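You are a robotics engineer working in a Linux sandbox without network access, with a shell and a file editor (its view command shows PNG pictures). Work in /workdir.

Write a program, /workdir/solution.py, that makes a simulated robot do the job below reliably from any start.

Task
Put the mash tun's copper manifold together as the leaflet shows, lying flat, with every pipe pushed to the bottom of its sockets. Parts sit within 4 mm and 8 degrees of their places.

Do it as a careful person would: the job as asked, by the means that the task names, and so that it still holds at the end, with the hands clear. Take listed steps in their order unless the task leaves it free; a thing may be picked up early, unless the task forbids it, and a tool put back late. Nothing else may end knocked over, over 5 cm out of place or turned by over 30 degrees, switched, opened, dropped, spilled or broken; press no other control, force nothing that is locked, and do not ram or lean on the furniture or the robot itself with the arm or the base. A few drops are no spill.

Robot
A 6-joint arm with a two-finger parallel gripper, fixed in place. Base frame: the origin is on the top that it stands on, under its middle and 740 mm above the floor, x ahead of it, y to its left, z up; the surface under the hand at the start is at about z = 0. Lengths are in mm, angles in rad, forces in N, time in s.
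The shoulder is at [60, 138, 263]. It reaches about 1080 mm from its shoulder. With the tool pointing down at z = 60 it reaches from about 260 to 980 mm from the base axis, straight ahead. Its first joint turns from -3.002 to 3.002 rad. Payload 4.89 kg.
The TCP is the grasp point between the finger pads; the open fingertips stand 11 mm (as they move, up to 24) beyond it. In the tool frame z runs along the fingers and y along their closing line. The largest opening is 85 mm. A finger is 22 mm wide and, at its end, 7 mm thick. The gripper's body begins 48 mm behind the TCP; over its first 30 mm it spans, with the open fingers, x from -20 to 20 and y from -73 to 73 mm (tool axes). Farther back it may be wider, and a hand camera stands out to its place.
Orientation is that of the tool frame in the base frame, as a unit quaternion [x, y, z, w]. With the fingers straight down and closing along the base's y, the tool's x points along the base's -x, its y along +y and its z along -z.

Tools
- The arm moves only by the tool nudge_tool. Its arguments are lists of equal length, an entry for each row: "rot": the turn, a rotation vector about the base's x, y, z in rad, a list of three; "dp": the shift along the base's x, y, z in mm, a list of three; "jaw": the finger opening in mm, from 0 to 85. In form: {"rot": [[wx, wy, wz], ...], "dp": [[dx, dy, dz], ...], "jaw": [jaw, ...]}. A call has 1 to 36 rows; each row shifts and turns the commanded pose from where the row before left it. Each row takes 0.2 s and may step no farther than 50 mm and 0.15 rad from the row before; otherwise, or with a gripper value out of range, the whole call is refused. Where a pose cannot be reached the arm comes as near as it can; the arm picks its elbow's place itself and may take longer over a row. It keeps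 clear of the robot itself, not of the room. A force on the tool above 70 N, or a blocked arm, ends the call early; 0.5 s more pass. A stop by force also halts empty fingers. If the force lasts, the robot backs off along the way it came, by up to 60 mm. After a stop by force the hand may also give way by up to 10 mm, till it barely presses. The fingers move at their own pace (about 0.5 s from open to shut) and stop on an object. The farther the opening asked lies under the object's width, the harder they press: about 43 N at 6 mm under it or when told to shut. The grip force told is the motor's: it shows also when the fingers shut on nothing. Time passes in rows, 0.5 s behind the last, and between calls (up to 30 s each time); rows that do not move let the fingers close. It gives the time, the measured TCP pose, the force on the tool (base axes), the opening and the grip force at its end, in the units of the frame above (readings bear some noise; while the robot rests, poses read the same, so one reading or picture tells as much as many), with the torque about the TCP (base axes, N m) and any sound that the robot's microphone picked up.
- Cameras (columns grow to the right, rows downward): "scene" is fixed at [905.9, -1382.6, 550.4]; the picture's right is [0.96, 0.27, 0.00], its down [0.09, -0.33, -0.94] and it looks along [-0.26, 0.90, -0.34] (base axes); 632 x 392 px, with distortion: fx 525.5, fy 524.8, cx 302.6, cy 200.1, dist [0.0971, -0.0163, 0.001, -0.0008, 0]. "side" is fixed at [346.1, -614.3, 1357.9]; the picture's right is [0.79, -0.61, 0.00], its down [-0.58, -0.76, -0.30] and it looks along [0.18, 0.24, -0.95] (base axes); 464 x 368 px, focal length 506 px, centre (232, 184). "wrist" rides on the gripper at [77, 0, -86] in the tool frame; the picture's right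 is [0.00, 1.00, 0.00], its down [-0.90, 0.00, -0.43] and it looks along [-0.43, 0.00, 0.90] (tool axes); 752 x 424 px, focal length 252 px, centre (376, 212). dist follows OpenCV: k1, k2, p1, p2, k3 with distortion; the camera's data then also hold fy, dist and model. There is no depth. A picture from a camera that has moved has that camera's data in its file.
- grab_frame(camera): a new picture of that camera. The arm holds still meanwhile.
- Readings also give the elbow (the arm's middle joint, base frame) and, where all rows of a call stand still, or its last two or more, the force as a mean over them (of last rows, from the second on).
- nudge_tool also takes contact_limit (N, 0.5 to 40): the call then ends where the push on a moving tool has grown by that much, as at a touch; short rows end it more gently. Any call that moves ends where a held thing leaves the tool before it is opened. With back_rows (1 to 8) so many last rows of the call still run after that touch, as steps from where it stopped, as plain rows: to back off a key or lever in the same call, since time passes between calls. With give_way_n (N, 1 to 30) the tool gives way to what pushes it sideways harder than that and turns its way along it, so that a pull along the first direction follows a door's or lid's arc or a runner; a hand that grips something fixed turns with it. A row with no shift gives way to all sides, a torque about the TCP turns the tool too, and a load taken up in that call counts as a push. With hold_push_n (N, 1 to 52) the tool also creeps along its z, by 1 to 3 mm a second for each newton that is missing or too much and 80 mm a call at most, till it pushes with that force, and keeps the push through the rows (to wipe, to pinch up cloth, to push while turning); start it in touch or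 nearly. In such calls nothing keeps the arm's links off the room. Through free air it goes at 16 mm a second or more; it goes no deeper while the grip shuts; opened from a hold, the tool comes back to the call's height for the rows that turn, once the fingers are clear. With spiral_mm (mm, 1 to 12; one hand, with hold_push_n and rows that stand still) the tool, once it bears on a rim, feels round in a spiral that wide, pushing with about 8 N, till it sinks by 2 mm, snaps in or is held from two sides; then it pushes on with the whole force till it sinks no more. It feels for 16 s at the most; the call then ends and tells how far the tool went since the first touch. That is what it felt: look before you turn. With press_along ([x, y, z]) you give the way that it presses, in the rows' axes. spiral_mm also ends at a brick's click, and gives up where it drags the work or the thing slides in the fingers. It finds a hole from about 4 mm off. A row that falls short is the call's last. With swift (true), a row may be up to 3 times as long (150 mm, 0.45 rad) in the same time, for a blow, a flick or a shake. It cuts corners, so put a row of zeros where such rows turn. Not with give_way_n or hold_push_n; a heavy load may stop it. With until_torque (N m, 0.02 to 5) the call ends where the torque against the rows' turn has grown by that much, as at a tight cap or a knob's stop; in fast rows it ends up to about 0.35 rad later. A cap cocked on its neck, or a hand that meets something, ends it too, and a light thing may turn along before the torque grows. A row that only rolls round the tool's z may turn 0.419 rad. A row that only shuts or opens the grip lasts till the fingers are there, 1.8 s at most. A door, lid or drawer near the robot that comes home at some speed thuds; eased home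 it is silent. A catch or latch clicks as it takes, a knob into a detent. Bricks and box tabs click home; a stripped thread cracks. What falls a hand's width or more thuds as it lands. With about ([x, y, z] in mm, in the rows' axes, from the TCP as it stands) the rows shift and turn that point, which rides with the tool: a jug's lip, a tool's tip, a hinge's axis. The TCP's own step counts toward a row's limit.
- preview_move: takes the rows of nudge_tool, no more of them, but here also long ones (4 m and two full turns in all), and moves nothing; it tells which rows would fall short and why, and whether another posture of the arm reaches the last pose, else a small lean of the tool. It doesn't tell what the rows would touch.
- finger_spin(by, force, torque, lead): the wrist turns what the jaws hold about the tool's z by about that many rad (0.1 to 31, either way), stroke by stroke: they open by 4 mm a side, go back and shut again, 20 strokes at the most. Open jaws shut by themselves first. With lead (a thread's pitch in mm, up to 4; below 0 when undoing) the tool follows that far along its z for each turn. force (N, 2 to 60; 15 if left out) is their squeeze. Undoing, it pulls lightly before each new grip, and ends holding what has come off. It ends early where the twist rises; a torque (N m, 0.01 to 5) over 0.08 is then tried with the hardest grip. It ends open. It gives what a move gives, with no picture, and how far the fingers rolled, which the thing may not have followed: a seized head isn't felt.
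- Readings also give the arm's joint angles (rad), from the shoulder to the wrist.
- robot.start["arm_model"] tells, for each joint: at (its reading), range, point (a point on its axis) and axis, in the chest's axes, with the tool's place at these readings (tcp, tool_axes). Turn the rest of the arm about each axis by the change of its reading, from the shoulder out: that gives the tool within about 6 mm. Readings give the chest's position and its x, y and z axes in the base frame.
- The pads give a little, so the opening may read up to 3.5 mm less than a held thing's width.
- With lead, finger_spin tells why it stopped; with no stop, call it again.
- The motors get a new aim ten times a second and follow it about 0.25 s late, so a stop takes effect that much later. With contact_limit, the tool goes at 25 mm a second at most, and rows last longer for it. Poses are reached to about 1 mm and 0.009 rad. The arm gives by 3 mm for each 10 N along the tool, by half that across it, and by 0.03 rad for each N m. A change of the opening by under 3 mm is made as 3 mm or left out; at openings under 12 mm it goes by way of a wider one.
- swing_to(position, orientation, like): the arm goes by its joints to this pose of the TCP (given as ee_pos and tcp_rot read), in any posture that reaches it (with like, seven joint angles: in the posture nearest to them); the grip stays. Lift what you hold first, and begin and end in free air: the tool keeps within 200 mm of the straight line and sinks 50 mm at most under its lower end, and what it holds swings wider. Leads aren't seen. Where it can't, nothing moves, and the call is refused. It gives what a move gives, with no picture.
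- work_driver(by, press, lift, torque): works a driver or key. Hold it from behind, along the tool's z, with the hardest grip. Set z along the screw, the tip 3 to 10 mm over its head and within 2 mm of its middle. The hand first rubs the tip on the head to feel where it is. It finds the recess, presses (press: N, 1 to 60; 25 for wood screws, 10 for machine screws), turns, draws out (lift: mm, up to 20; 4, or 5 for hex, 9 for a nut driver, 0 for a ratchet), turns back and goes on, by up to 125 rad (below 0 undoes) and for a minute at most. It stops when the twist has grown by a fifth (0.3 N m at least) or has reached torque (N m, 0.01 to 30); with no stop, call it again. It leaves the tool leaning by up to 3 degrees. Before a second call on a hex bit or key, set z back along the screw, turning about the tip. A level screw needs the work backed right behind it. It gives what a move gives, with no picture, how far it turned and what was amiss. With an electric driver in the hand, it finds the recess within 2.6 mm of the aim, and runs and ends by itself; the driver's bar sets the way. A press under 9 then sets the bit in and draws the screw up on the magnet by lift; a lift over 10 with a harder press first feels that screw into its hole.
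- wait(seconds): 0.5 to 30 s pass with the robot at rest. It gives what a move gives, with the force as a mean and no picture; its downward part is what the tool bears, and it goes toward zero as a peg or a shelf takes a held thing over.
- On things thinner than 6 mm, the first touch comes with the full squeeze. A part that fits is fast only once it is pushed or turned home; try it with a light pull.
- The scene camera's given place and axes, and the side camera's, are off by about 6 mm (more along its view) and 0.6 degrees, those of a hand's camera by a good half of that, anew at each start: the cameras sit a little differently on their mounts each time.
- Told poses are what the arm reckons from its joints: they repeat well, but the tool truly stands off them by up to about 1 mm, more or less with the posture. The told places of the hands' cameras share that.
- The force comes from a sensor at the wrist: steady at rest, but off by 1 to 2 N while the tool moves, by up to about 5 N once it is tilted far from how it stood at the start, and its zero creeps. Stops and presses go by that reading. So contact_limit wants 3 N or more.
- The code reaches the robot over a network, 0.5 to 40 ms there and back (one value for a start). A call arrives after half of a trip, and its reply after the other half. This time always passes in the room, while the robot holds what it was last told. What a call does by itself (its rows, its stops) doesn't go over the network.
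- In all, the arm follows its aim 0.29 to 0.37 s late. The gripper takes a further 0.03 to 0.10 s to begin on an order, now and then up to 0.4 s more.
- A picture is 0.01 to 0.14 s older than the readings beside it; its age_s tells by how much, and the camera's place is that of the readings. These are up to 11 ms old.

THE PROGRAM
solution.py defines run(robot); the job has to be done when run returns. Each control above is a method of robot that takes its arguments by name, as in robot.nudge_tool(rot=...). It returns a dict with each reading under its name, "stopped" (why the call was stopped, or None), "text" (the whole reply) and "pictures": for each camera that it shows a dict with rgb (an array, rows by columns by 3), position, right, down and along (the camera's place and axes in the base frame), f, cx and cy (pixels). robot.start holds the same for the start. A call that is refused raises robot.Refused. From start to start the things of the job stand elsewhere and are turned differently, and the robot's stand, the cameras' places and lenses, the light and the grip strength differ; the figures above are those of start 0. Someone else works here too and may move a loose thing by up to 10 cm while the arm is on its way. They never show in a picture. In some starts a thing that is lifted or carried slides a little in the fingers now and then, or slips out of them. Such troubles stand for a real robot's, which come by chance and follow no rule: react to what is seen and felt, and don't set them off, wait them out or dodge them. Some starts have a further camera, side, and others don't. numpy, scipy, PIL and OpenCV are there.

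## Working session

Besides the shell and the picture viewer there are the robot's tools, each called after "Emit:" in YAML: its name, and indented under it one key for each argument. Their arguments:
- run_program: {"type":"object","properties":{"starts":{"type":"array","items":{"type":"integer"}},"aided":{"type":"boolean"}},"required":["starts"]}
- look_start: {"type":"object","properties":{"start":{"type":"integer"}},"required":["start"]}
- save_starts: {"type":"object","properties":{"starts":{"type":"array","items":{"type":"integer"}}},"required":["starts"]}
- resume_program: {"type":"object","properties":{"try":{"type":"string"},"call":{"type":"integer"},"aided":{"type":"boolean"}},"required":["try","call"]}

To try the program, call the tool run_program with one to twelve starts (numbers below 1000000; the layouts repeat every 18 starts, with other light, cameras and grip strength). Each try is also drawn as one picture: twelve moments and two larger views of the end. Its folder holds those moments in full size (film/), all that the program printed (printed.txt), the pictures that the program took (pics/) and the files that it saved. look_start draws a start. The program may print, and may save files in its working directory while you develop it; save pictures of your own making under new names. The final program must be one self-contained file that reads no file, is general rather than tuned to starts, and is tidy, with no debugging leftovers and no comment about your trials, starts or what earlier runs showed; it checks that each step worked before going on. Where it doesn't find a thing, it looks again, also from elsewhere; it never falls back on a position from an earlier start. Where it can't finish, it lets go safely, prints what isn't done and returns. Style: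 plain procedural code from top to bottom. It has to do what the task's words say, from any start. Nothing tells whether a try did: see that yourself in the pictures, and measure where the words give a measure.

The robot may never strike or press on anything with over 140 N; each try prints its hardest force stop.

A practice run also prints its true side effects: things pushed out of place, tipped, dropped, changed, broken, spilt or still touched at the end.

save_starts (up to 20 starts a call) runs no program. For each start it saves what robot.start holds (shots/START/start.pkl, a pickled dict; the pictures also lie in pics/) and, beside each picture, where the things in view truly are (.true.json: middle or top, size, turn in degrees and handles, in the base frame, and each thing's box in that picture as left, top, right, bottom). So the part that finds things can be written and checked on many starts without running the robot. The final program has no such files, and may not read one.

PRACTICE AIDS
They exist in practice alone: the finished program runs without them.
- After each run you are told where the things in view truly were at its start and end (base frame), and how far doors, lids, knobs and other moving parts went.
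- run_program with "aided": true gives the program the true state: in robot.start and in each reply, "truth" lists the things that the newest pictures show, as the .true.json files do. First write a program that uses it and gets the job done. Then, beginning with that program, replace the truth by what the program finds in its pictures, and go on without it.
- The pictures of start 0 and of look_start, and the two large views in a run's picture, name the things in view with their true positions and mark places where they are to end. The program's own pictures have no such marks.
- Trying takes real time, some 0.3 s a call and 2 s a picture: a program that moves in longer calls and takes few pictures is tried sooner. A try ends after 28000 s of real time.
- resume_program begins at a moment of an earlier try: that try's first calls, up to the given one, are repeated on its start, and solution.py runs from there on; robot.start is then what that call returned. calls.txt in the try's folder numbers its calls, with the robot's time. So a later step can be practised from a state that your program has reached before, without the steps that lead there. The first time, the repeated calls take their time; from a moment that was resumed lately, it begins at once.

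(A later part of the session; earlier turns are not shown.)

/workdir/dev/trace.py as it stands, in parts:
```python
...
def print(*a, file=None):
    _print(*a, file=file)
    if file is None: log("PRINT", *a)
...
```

Emit:
run_program:
  starts: [11099,12108,13117,14126,15135,16144,17153,18162,19173,20185]

```text
start 11099: the program ran to its end; ended at 489 s after 358 calls; force stops 0; side effects: none; picture: runs/036_start11099/film.png
truly, at the start (base frame, mm): four-way tee middle [440.0, -220.0, 22.0], turned -49.0 degrees; drilled pipe middle [450.0, 34.0, 17.0], turned -45.0 degrees; stop end middle [364.0, -53.0, 19.0], turned -45.0 degrees; drilled pipe middle [485.0, -1.0, 17.0], turned -45.0 degrees; stop end middle [400.0, -88.0, 19.0], turned -45.0 degrees; drilled pipe middle [521.0, -37.0, 17.0], turned -45.0 degrees; stop end middle [435.0, -123.0, 19.0], turned -45.0 degrees; short pipe middle [781.0, -280.0, 17.0], turned 45.0 degrees; elbow middle [761.0, -429.0, 13.0], turned 92.0 degrees; short pipe middle [816.0, -244.0, 17.0], turned 45.0 degrees; elbow middle [915.0, -359.0, 13.0], turned 14.0 degrees; riser pipe middle [881.0, -310.0, 59.0], turned -45.0 degrees; hose tail middle [553.0, -295.0, 26.0], turned -177.0 degrees
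truly, at the end (base frame, mm): four-way tee middle [526.0, -95.0, 22.0], turned 45.0 degrees; drilled pipe middle [645.0, -94.0, 13.0], turned 45.0 degrees; stop end middle [697.0, -145.0, 13.0], turned 45.0 degrees; drilled pipe middle [525.0, -214.0, 13.0], turned -135.0 degrees; stop end middle [576.0, -266.0, 13.0], turned 45.0 degrees; drilled pipe middle [585.0, -154.0, 13.0], turned 45.0 degrees; stop end middle [636.0, -206.0, 13.0], turned 45.0 degrees; short pipe middle [490.0, -119.0, 13.0], turned -45.0 degrees; elbow middle [472.0, -149.0, 13.0], turned 45.0 degrees; short pipe middle [550.0, -59.0, 13.0], turned -45.0 degrees; elbow middle [580.0, -41.0, 13.0], turned -45.0 degrees; riser pipe middle [520.0, -89.0, 78.0], turned -90.0 degrees; hose tail middle [520.0, -89.0, 138.0], turned 72.0 degrees; leaflet middle [811.0, -39.0, 133.0], turned -47.0 degrees; grist tray middle [309.0, 62.0, 20.0], turned -45.0 degrees
The manifold is together.

start 12108: the program ran to its end; ended at 516 s after 365 calls; force stops 0; side effects: none; picture: runs/036_start12108/film.png
truly, at the start (base frame, mm): four-way tee middle [628.0, -409.0, 22.0], turned -25.0 degrees; drilled pipe middle [485.0, -1.0, 17.0], turned -45.0 degrees; stop end middle [400.0, -88.0, 19.0], turned -45.0 degrees; drilled pipe middle [521.0, -37.0, 17.0], turned -45.0 degrees; stop end middle [435.0, -123.0, 19.0], turned -45.0 degrees; drilled pipe middle [556.0, -72.0, 17.0], turned -45.0 degrees; stop end middle [470.0, -159.0, 19.0], turned -45.0 degrees; short pipe middle [816.0, -315.0, 17.0], turned 45.0 degrees; elbow middle [651.0, -133.0, 13.0], turned 139.0 degrees; short pipe middle [852.0, -280.0, 17.0], turned 45.0 degrees; elbow middle [901.0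, -484.0, 13.0], turned 48.0 degrees; riser pipe middle [916.0, -345.0, 59.0], turned -45.0 degrees; hose tail middle [780.0, -579.0, 26.0], turned 86.0 degrees
truly, at the end (base frame, mm): four-way tee middle [560.0, -132.0, 22.0], turned 45.0 degrees; drilled pipe middle [679.0, -131.0, 13.0], turned 45.0 degrees; stop end middle [730.0, -182.0, 13.0], turned 45.0 degrees; drilled pipe middle [559.0, -251.0, 13.0], turned 45.0 degrees; stop end middle [610.0, -303.0, 13.0], turned 45.0 degrees; drilled pipe middle [619.0, -191.0, 13.0], turned 45.0 degrees; stop end middle [670.0, -243.0, 13.0], turned 45.0 degrees; short pipe middle [524.0, -156.0, 13.0], turned 135.0 degrees; elbow middle [506.0, -186.0, 13.0], turned 44.0 degrees; short pipe middle [584.0, -97.0, 13.0], turned 135.0 degrees; elbow middle [614.0, -78.0, 13.0], turned -44.0 degrees; riser pipe middle [554.0, -126.0, 78.0], turned -90.0 degrees; hose tail middle [554.0, -126.0, 138.0], turned 73.0 degrees; leaflet middle [834.0, -73.0, 133.0], turned -45.0 degrees; grist tray middle [345.0, 27.0, 20.0], turned -45.0 degrees
Setback: the drilled pipe slipped out of the fingers
The manifold is together.

start 13117: the program ran to its end; ended at 439 s after 318 calls; force stops 0; side effects: none; picture: runs/036_start13117/film.png
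truly, at the start (base frame, mm): four-way tee middle [640.0, -287.0, 22.0], turned -44.0 degrees; drilled pipe middle [485.0, -72.0, 17.0], turned -45.0 degrees; stop end middle [400.0, -159.0, 19.0], turned -45.0 degrees; drilled pipe middle [521.0, -108.0, 17.0], turned -45.0 degrees; stop end middle [435.0, -194.0, 19.0], turned -45.0 degrees; drilled pipe middle [556.0, -143.0, 17.0], turned -45.0 degrees; stop end middle [470.0, -230.0, 19.0], turned -45.0 degrees; short pipe middle [816.0, -386.0, 17.0], turned 45.0 degrees; elbow middle [647.0, -467.0, 13.0], turned -107.0 degrees; short pipe middle [852.0, -350.0, 17.0], turned 45.0 degrees; elbow middle [690.0, -235.0, 13.0], turned 121.0 degrees; riser pipe middle [916.0, -416.0, 59.0], turned -45.0 degrees; hose tail middle [979.0, -405.0, 26.0], turned -102.0 degrees; fluted roller middle [379.0, 110.0, 23.0], turned -135.0 degrees; grist tray middle [345.0, -44.0, 20.0], turned -45.0 degrees; leaflet middle [834.0, -124.0, 133.0], turned -48.0 degrees
truly, at the end (base frame, mm): four-way tee middle [560.0, -203.0, 22.0], turned 45.0 degrees; drilled pipe middle [679.0, -203.0, 13.0], turned -136.0 degrees; stop end middle [729.0, -254.0, 13.0], turned 44.0 degrees; drilled pipe middle [558.0, -323.0, 13.0], turned 45.0 degrees; stop end middle [609.0, -374.0, 13.0], turned 45.0 degrees; drilled pipe middle [619.0, -263.0, 13.0], turned 45.0 degrees; stop end middle [669.0, -314.0, 13.0], turned 45.0 degrees; short pipe middle [524.0, -227.0, 13.0], turned -45.0 degrees; elbow middle [614.0, -149.0, 13.0], turned -44.0 degrees; short pipe middle [583.0, -168.0, 13.0], turned -45.0 degrees; elbow middle [506.0, -257.0, 13.0], turned 44.0 degrees; riser pipe middle [554.0, -198.0, 78.0], turned -90.0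 degrees; hose tail middle [554.0, -198.0, 138.0], turned 168.0 degrees; leaflet middle [834.0, -124.0, 133.0], turned -48.0 degrees; grist tray middle [345.0, -44.0, 20.0], turned -45.0 degrees
The manifold is together.

start 14126: the program ran to its end; ended at 506 s after 401 calls; force stops 0; side effects: none; picture: runs/036_start14126/film.png
truly, at the start (base frame, mm): four-way tee middle [677.0, -280.0, 22.0], turned 39.0 degrees; drilled pipe middle [485.0, -72.0, 17.0], turned -45.0 degrees; stop end middle [400.0, -159.0, 19.0], turned -45.0 degrees; drilled pipe middle [521.0, -108.0, 17.0], turned -45.0 degrees; stop end middle [435.0, -194.0, 19.0], turned -45.0 degrees; drilled pipe middle [556.0, -143.0, 17.0], turned -45.0 degrees; stop end middle [470.0, -230.0, 19.0], turned -45.0 degrees; short pipe middle [816.0, -386.0, 17.0], turned 45.0 degrees; elbow middle [651.0, -403.0, 13.0], turned 76.0 degrees; short pipe middle [852.0, -351.0, 17.0], turned 45.0 degrees; elbow middle [510.0, -378.0, 13.0], turned -29.0 degrees; riser pipe middle [916.0, -416.0, 59.0], turned -45.0 degrees; hose tail middle [732.0, -383.0, 26.0], turned 59.0 degrees
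truly, at the end (base frame, mm): four-way tee middle [558.0, -205.0, 22.0], turned 45.0 degrees; drilled pipe middle [677.0, -204.0, 13.0], turned 45.0 degrees; stop end middle [728.0, -255.0, 13.0], turned 45.0 degrees; drilled pipe middle [557.0, -323.0, 13.0], turned -135.0 degrees; stop end middle [608.0, -375.0, 13.0], turned 45.0 degrees; drilled pipe middle [617.0, -264.0, 13.0], turned 45.0 degrees; stop end middle [668.0, -315.0, 13.0], turned 45.0 degrees; short pipe middle [523.0, -228.0, 13.0], turned 135.0 degrees; elbow middle [612.0, -151.0, 13.0], turned -45.0 degrees; short pipe middle [582.0, -169.0, 13.0], turned -45.0 degrees; elbow middle [505.0, -258.0, 13.0], turned 44.0 degrees; riser pipe middle [552.0, -199.0, 78.0], turned -90.0 degrees; hose tail middle [553.0, -199.0, 138.0], turned 43.0 degrees; leaflet middle [828.0, -125.0, 133.0], turned -47.0 degrees; grist tray middle [345.0, -44.0, 20.0], turned -45.0 degrees
Setback: the short pipe slipped out of the fingers
Setback: the short pipe slipped out of the fingers
The manifold is together.

start 15135: the program ran to its end; ended at 538 s after 410 calls; force stops 0; side effects: none; picture: runs/036_start15135/film.png
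truly, at the start (base frame, mm): four-way tee middle [644.0, -191.0, 22.0], turned 142.0 degrees; drilled pipe middle [485.0, -72.0, 17.0], turned -45.0 degrees; stop end middle [400.0, -159.0, 19.0], turned -45.0 degrees; drilled pipe middle [521.0, -108.0, 17.0], turned -45.0 degrees; stop end middle [435.0, -194.0, 19.0], turned -45.0 degrees; drilled pipe middle [556.0, -143.0, 17.0], turned -45.0 degrees; stop end middle [470.0, -230.0, 19.0], turned -45.0 degrees; short pipe middle [816.0, -386.0, 17.0], turned 45.0 degrees; elbow middle [877.0, -578.0, 13.0], turned -174.0 degrees; short pipe middle [852.0, -350.0, 17.0], turned 45.0 degrees; elbow middle [738.0, -239.0, 13.0], turned 105.0 degrees; riser pipe middle [916.0, -416.0, 59.0], turned -45.0 degrees; hose tail middle [657.0, -287.0, 26.0], turned -123.0 degrees; leaflet middle [825.0, -114.0, 133.0], turned -47.0 degrees
truly, at the end (base frame, mm): four-way tee middle [560.0, -203.0, 22.0], turned 45.0 degrees; drilled pipe middle [678.0, -203.0, 13.0], turned -135.0 degrees; stop end middle [729.0, -254.0, 13.0], turned 45.0 degrees; drilled pipe middle [558.0, -323.0, 13.0], turned 45.0 degrees; stop end middle [609.0, -374.0, 13.0], turned 45.0 degrees; drilled pipe middle [618.0, -263.0, 13.0], turned 45.0 degrees; stop end middle [669.0, -314.0, 13.0], turned 45.0 degrees; short pipe middle [524.0, -227.0, 13.0], turned -45.0 degrees; elbow middle [613.0, -150.0, 13.0], turned -45.0 degrees; short pipe middle [583.0, -168.0, 13.0], turned 135.0 degrees; elbow middle [506.0, -257.0, 13.0], turned 44.0 degrees; riser pipe middle [554.0, -197.0, 78.0], turned -90.0 degrees; hose tail middle [554.0, -197.0, 138.0], turned 177.0 degrees; leaflet middle [825.0, -114.0, 133.0], turned -47.0 degrees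; grist tray middle [345.0, -44.0, 20.0], turned -45.0 degrees
Setback: the short pipe slipped out of the fingers
Setback: the hose tail slipped out of the fingers
Setback: the hose tail slipped out of the fingers
The manifold is together.

start 16144: the program ran to its end; ended at 574 s after 419 calls; force stops 0; side effects: none; picture: runs/036_start16144/film.png
truly, at the start (base frame, mm): four-way tee middle [574.0, -237.0, 22.0], turned -131.0 degrees; drilled pipe middle [485.0, -72.0, 17.0], turned -45.0 degrees; stop end middle [400.0, -159.0, 19.0], turned -45.0 degrees; drilled pipe middle [521.0, -108.0, 17.0], turned -45.0 degrees; stop end middle [435.0, -194.0, 19.0], turned -45.0 degrees; drilled pipe middle [556.0, -143.0, 17.0], turned -45.0 degrees; stop end middle [470.0, -230.0, 19.0], turned -45.0 degrees; short pipe middle [816.0, -386.0, 17.0], turned 45.0 degrees; elbow middle [641.0, -345.0, 13.0], turned -38.0 degrees; short pipe middle [852.0, -350.0, 17.0], turned 45.0 degrees; elbow middle [961.0, -466.0, 13.0], turned -108.0 degrees; riser pipe middle [916.0, -416.0, 59.0], turned -45.0 degrees; hose tail middle [643.0, -205.0, 26.0], turned -11.0 degrees
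truly, at the end (base frame, mm): four-way tee middle [561.0, -202.0, 22.0], turned 45.0 degrees; drilled pipe middle [679.0, -202.0, 13.0], turned -136.0 degrees; stop end middle [730.0, -253.0, 13.0], turned 45.0 degrees; drilled pipe middle [560.0, -321.0, 13.0], turned -135.0 degrees; stop end middle [611.0, -372.0, 13.0], turned 45.0 degrees; drilled pipe middle [620.0, -261.0, 13.0], turned 45.0 degrees; stop end middle [671.0, -312.0, 13.0], turned 45.0 degrees; short pipe middle [525.0, -226.0, 13.0], turned 135.0 degrees; elbow middle [507.0, -256.0, 13.0], turned -46.0 degrees; short pipe middle [585.0, -166.0, 13.0], turned 135.0 degrees; elbow middle [615.0, -148.0, 13.0], turned -45.0 degrees; riser pipe middle [555.0, -196.0, 78.0], turned 19.0 degrees; hose tail middle [555.0, -196.0, 138.0], turned -81.0 degrees; leaflet middle [872.0, -147.0, 133.0], turned -39.0 degrees; grist tray middle [345.0, -44.0, 20.0], turned -45.0 degrees
Setback: the elbow slipped out of the fingers
The manifold is together.

start 17153: the program ran to its end; ended at 572 s after 398 calls; force stops 0; side effects: none; picture: runs/036_start17153/film.png
truly, at the start (base frame, mm): four-way tee middle [774.0, -201.0, 22.0], turned -9.0 degrees; drilled pipe middle [485.0, -1.0, 17.0], turned -45.0 degrees; stop end middle [400.0, -88.0, 19.0], turned -45.0 degrees; drilled pipe middle [521.0, -37.0, 17.0], turned -45.0 degrees; stop end middle [435.0, -123.0, 19.0], turned -45.0 degrees; drilled pipe middle [556.0, -72.0, 17.0], turned -45.0 degrees; stop end middle [470.0, -159.0, 19.0], turned -45.0 degrees; short pipe middle [816.0, -315.0, 17.0], turned 45.0 degrees; elbow middle [996.0, -250.0, 13.0], turned 63.0 degrees; short pipe middle [852.0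, -280.0, 17.0], turned 45.0 degrees; elbow middle [539.0, -380.0, 13.0], turned 7.0 degrees; riser pipe middle [916.0, -345.0, 59.0], turned -45.0 degrees; hose tail middle [720.0, -320.0, 26.0], turned 155.0 degrees; grist tray middle [345.0, 27.0, 20.0], turned -45.0 degrees; crank middle [277.0, 98.0, 11.0], turned 45.0 degrees; fluted roller middle [379.0, 180.0, 23.0], turned -135.0 degrees
truly, at the end (base frame, mm): four-way tee middle [561.0, -132.0, 22.0], turned 45.0 degrees; drilled pipe middle [680.0, -131.0, 13.0], turned 45.0 degrees; stop end middle [731.0, -182.0, 13.0], turned 45.0 degrees; drilled pipe middle [560.0, -251.0, 13.0], turned -135.0 degrees; stop end middle [611.0, -301.0, 13.0], turned 45.0 degrees; drilled pipe middle [619.0, -191.0, 13.0], turned 45.0 degrees; stop end middle [670.0, -242.0, 13.0], turned 45.0 degrees; short pipe middle [525.0, -155.0, 13.0], turned -45.0 degrees; elbow middle [614.0, -78.0, 13.0], turned -44.0 degrees; short pipe middle [584.0, -96.0, 13.0], turned -45.0 degrees; elbow middle [506.0, -186.0, 13.0], turned 44.0 degrees; riser pipe middle [555.0, -126.0, 78.0], turned 11.0 degrees; hose tail middle [555.0, -126.0, 138.0], turned 137.0 degrees; leaflet middle [836.0, -45.0, 133.0], turned -44.0 degrees; grist tray middle [345.0, 27.0, 20.0], turned -45.0 degrees
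the riser slipped out of the fingers
The manifold is together.

start 18162: the program ran to its end; ended at 481 s after 347 calls; force stops 0; side effects: none; picture: runs/036_start18162/film.png
truly, at the start (base frame, mm): four-way tee middle [677.0, -368.0, 22.0], turned -180.0 degrees; drilled pipe middle [450.0, -37.0, 17.0], turned -45.0 degrees; stop end middle [364.0, -123.0, 19.0], turned -45.0 degrees; drilled pipe middle [485.0, -72.0, 17.0], turned -45.0 degrees; stop end middle [400.0, -159.0, 19.0], turned -45.0 degrees; drilled pipe middle [521.0, -108.0, 17.0], turned -45.0 degrees; stop end middle [435.0, -194.0, 19.0], turned -45.0 degrees; short pipe middle [781.0, -350.0, 17.0], turned 45.0 degrees; elbow middle [558.0, -347.0, 13.0], turned -70.0 degrees; short pipe middle [816.0, -315.0, 17.0], turned 45.0 degrees; elbow middle [711.0, -476.0, 13.0], turned 51.0 degrees; riser pipe middle [881.0, -380.0, 59.0], turned -45.0 degrees; hose tail middle [945.0, -312.0, 26.0], turned 83.0 degrees; fluted roller middle [344.0, 145.0, 23.0], turned -135.0 degrees; leaflet middle [767.0, -59.0, 133.0], turned -43.0 degrees; grist tray middle [309.0, -9.0, 20.0], turned -45.0 degrees
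truly, at the end (base frame, mm): four-way tee middle [525.0, -167.0, 22.0], turned 45.0 degrees; drilled pipe middle [644.0, -166.0, 13.0], turned -135.0 degrees; stop end middle [695.0, -218.0, 13.0], turned 45.0 degrees; drilled pipe middle [524.0, -286.0, 13.0], turned -135.0 degrees; stop end middle [575.0, -337.0, 13.0], turned 45.0 degrees; drilled pipe middle [584.0, -226.0, 13.0], turned 45.0 degrees; stop end middle [635.0, -277.0, 13.0], turned 45.0 degrees; short pipe middle [489.0, -191.0, 13.0], turned -45.0 degrees; elbow middle [471.0, -221.0, 13.0], turned 45.0 degrees; short pipe middle [549.0, -131.0, 13.0], turned -45.0 degrees; elbow middle [579.0, -113.0, 13.0], turned -44.0 degrees; riser pipe middle [519.0, -161.0, 78.0], turned -90.0 degrees; hose tail middle [519.0, -161.0, 138.0], turned 127.0 degrees; leaflet middle [767.0, -59.0, 133.0], turned -43.0 degrees; grist tray middle [309.0, -9.0, 20.0], turned -45.0 degrees
The manifold is together.

start 19173: the program ran to its end; ended at 491 s after 365 calls; force stops 0; side effects: none; picture: runs/036_start19173/film.png
truly, at the start (base frame, mm): four-way tee middle [587.0, -218.0, 22.0], turned -27.0 degrees; drilled pipe middle [450.0, -37.0, 17.0], turned -45.0 degrees; stop end middle [364.0, -124.0, 19.0], turned -45.0 degrees; drilled pipe middle [485.0, -72.0, 17.0], turned -45.0 degrees; stop end middle [400.0, -159.0, 19.0], turned -45.0 degrees; drilled pipe middle [521.0, -108.0, 17.0], turned -45.0 degrees; stop end middle [435.0, -194.0, 19.0], turned -45.0 degrees; short pipe middle [781.0, -351.0, 17.0], turned 45.0 degrees; elbow middle [708.0, -519.0, 13.0], turned 63.0 degrees; short pipe middle [816.0, -315.0, 17.0], turned 45.0 degrees; elbow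 middle [618.0, -320.0, 13.0], turned 96.0 degrees; riser pipe middle [881.0, -380.0, 59.0], turned -45.0 degrees; hose tail middle [748.0, -449.0, 26.0], turned -153.0 degrees; leaflet middle [748.0, -54.0, 133.0], turned -44.0 degrees; grist tray middle [309.0, -9.0, 20.0], turned -45.0 degrees; crank middle [241.0, 63.0, 11.0], turned 45.0 degrees
truly, at the end (base frame, mm): four-way tee middle [527.0, -165.0, 22.0], turned 45.0 degrees; drilled pipe middle [646.0, -164.0, 13.0], turned 45.0 degrees; stop end middle [697.0, -215.0, 13.0], turned 45.0 degrees; drilled pipe middle [526.0, -284.0, 13.0], turned -134.0 degrees; stop end middle [578.0, -335.0, 13.0], turned 45.0 degrees; drilled pipe middle [586.0, -224.0, 13.0], turned -135.0 degrees; stop end middle [637.0, -276.0, 13.0], turned 45.0 degrees; short pipe middle [491.0, -189.0, 13.0], turned -45.0 degrees; elbow middle [581.0, -111.0, 13.0], turned -44.0 degrees; short pipe middle [551.0, -129.0, 13.0], turned -45.0 degrees; elbow middle [473.0, -219.0, 13.0], turned 44.0 degrees; riser pipe middle [521.0, -159.0, 78.0], turned -90.0 degrees; hose tail middle [521.0, -159.0, 138.0], turned -168.0 degrees; leaflet middle [748.0, -54.0, 133.0], turned -44.0 degrees; grist tray middle [309.0, -9.0, 20.0], turned -45.0 degrees
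Setback: the drilled pipe slipped out of the fingers
The manifold is together.

start 20185: the program ran to its end; ended at 492 s after 334 calls; force stops 0; side effects: none; picture: runs/036_start20185/film.png
truly, at the start (base frame, mm): four-way tee middle [429.0, -241.0, 22.0], turned -146.0 degrees; drilled pipe middle [521.0, -37.0, 17.0], turned -45.0 degrees; stop end middle [435.0, -124.0, 19.0], turned -45.0 degrees; drilled pipe middle [556.0, -72.0, 17.0], turned -45.0 degrees; stop end middle [470.0, -159.0, 19.0], turned -45.0 degrees; drilled pipe middle [591.0, -108.0, 17.0], turned -45.0 degrees; stop end middle [506.0, -194.0, 19.0], turned -45.0 degrees; short pipe middle [852.0, -351.0, 17.0], turned 45.0 degrees; elbow middle [984.0, -488.0, 13.0], turned -84.0 degrees; short pipe middle [887.0, -315.0, 17.0], turned 45.0 degrees; elbow middle [745.0, -259.0, 13.0], turned -60.0 degrees; riser pipe middle [952.0, -380.0, 59.0], turned -45.0 degrees; hose tail middle [811.0, -507.0, 26.0], turned -78.0 degrees
truly, at the end (base frame, mm): four-way tee middle [597.0, -167.0, 22.0], turned 45.0 degrees; drilled pipe middle [716.0, -165.0, 13.0], turned -135.0 degrees; stop end middle [767.0, -216.0, 13.0], turned 45.0 degrees; drilled pipe middle [595.0, -286.0, 13.0], turned -135.0 degrees; stop end middle [646.0, -337.0, 13.0], turned 45.0 degrees; drilled pipe middle [656.0, -226.0, 13.0], turned 45.0 degrees; stop end middle [707.0, -277.0, 13.0], turned 45.0 degrees; short pipe middle [560.0, -191.0, 13.0], turned -45.0 degrees; elbow middle [651.0, -112.0, 13.0], turned -45.0 degrees; short pipe middle [620.0, -131.0, 13.0], turned -45.0 degrees; elbow middle [542.0, -221.0, 13.0], turned 44.0 degrees; riser pipe middle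 [591.0, -161.0, 78.0], turned -90.0 degrees; hose tail middle [591.0, -161.0, 138.0], turned -109.0 degrees; leaflet middle [802.0, -42.0, 133.0], turned -45.0 degrees; grist tray middle [380.0, -9.0, 20.0], turned -45.0 degrees
The manifold is together.
```

```bash
cd /workdir; cat > tmp/chk36.py <<'E'
import numpy as np
# order: tee, d,s,d,s,d,s, short, elbow, short, elbow, riser, tail  (x,y,z,yaw)
R={
11099:"526 -95 22 45;645 -94 13 45;697 -145 13 45;525 -214 13 -135;576 -266 13 45;585 -154 13 45;636 -206 13 45;490 -119 13 -45;472 -149 13 45;550 -59 13 -45;580 -41 13 -45;520 -89 78 0;520 -89 138 0",
12108:"560 -132 22 45;679 -131 13 45;730 -182 13 45;559 -251 13 45;610 -303 13 45;619 -191 13 45;670 -243 13 45;524 -156 13 135;506 -186 13 44;584 -97 13 135;614 -78 13 -44;554 -126 78 0;554 -126 138 0",
13117:"560 -203 22 45;679 -203 13 -136;729 -254 13 44;558 -323 13 45;609 -374 13 45;619 -263 13 45;669 -314 13 45;524 -227 13 -45;614 -149 13 -44;583 -168 13 -45;506 -257 13 44;554 -198 78 0;554 -198 138 0",
14126:"558 -205 22 45;677 -204 13 45;728 -255 13 45;557 -323 13 -135;608 -375 13 45;617 -264 13 45;668 -315 13 45;523 -228 13 135;612 -151 13 -45;582 -169 13 -45;505 -258 13 44;552 -199 78 0;553 -199 138 0",
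15135:"560 -203 22 45;678 -203 13 -135;729 -254 13 45;558 -323 13 45;609 -374 13 45;618 -263 13 45;669 -314 13 45;524 -227 13 -45;613 -150 13 -45;583 -168 13 135;506 -257 13 44;554 -197 78 0;554 -197 138 0",
16144:"561 -202 22 45;679 -202 13 -136;730 -253 13 45;560 -321 13 -135;611 -372 13 45;620 -261 13 45;671 -312 13 45;525 -226 13 135;507 -256 13 -46;585 -166 13 135;615 -148 13 -45;555 -196 78 0;555 -196 138 0",
17153:"561 -132 22 45;680 -131 13 45;731 -182 13 45;560 -251 13 -135;611 -301 13 45;619 -191 13 45;670 -242 13 45;525 -155 13 -45;614 -78 13 -44;584 -96 13 -45;506 -186 13 44;555 -126 78 0;555 -126 138 0",
18162:"525 -167 22 45;644 -166 13 -135;695 -218 13 45;524 -286 13 -135;575 -337 13 45;584 -226 13 45;635 -277 13 45;489 -191 13 -45;471 -221 13 45;549 -131 13 -45;579 -113 13 -44;519 -161 78 0;519 -161 138 0",
19173:"527 -165 22 45;646 -164 13 45;697 -215 13 45;526 -284 13 -134;578 -335 13 45;586 -224 13 -135;637 -276 13 45;491 -189 13 -45;581 -111 13 -44;551 -129 13 -45;473 -219 13 44;521 -159 78 0;521 -159 138 0",
20185:"597 -167 22 45;716 -165 13 -135;767 -216 13 45;595 -286 13 -135;646 -337 13 45;656 -226 13 45;707 -277 13 45;560 -191 13 -45;651 -112 13 -45;620 -131 13 -45;542 -221 13 44;591 -161 78 0;591 -161 138 0"}
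K="tee d s d s d s p e p e r h".split()
U=np.array([1,-1,0])/2**.5; V=np.array([1,1,0])/2**.5; Z=np.array([0,0,1.])
I={'p':[(0,42,0),(0,-42,0)],'e':[(8.5,75.5,0),(8.5,-75.5,0)],'d':[(92,v,0) for v in(-84,0,84)],'s':[(164,v,0) for v in(-84,0,84)],'r':[(0,0,64.5)],'h':[(0,0,125)]}
for n,s in R.items():
    A=np.array([r.split() for r in s.split(';')],float)
    o=A[0,:3]-8.5*U-8.5*Z
    L=(A[:,:3]-o)@np.array([U,V,Z]).T
    w=max((min(np.linalg.norm(L[i]-q) for i in range(13) if K[i]==k),k) for k in I for q in I[k])
    a=np.abs(A[:11,3]%90-45).max()
    print(n,'worst %.1f mm (%s), worst turn %.0f deg'%(*w,a))
E
python3 tmp/chk36.py; cat runs/036_start*/printed.txt | grep -c slipped; cat runs/035_start*/printed.txt | grep -c slipped; grep -c slipped runs/036_start*/printed.txt runs/035_start*/printed.txt; md5sum solution.py runs/036_start20185/solution.py; grep -nE "open\(|pickle|truth|imwrite|np\.load|np\.save|start [0-9]|trial" solution.py
```

```text
11099 worst 1.8 mm (s), worst turn 0 deg
12108 worst 1.8 mm (s), worst turn 1 deg
13117 worst 2.3 mm (s), worst turn 1 deg
14126 worst 1.1 mm (h), worst turn 1 deg
15135 worst 2.3 mm (s), worst turn 1 deg
16144 worst 1.0 mm (e), worst turn 1 deg
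17153 worst 1.8 mm (e), worst turn 1 deg
18162 worst 1.0 mm (e), worst turn 1 deg
19173 worst 1.2 mm (s), worst turn 1 deg
20185 worst 1.8 mm (d), worst turn 1 deg
9
13
runs/036_start11099/printed.txt:0
runs/036_start12108/printed.txt:1
runs/036_start13117/printed.txt:0
runs/036_start14126/printed.txt:2
runs/036_start15135/printed.txt:3
runs/036_start16144/printed.txt:1
runs/036_start17153/printed.txt:1
runs/036_start18162/printed.txt:0
runs/036_start19173/printed.txt:1
runs/036_start20185/printed.txt:0
runs/035_start1009/printed.txt:3
runs/035_start10090/printed.txt:0
runs/035_start2018/printed.txt:1
runs/035_start3027/printed.txt:5
runs/035_start4036/printed.txt:2
runs/035_start5045/printed.txt:2
runs/035_start6054/printed.txt:0
runs/035_start7063/printed.txt:0
runs/035_start8072/printed.txt:0
runs/035_start9081/printed.txt:0
4766c4825e3e215c0fa5209024fd898f  solution.py
4766c4825e3e215c0fa5209024fd898f  runs/036_start20185/solution.py
```

View /workdir/runs/036_start17153/film.png

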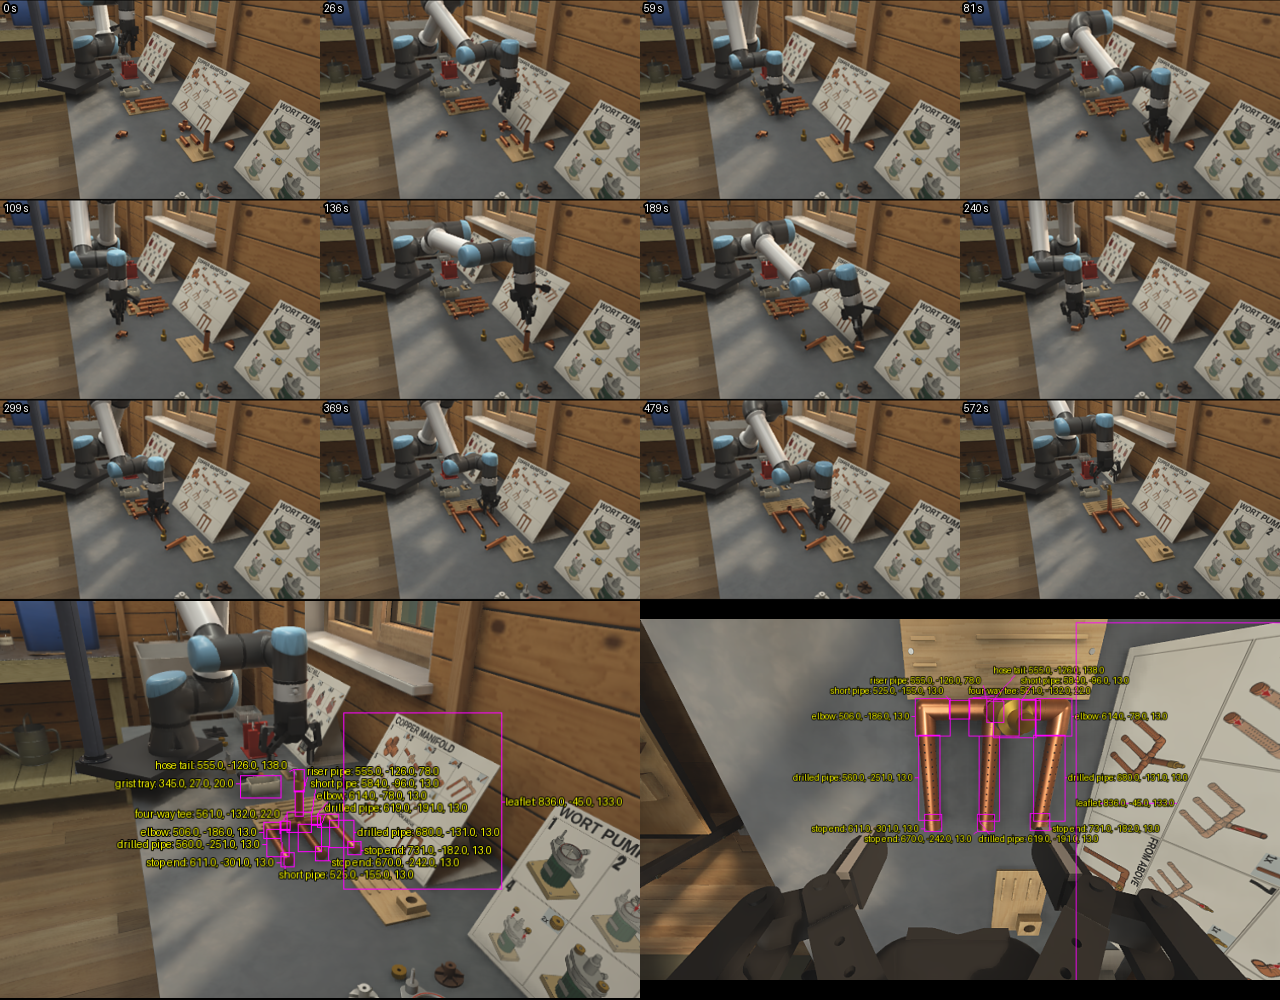

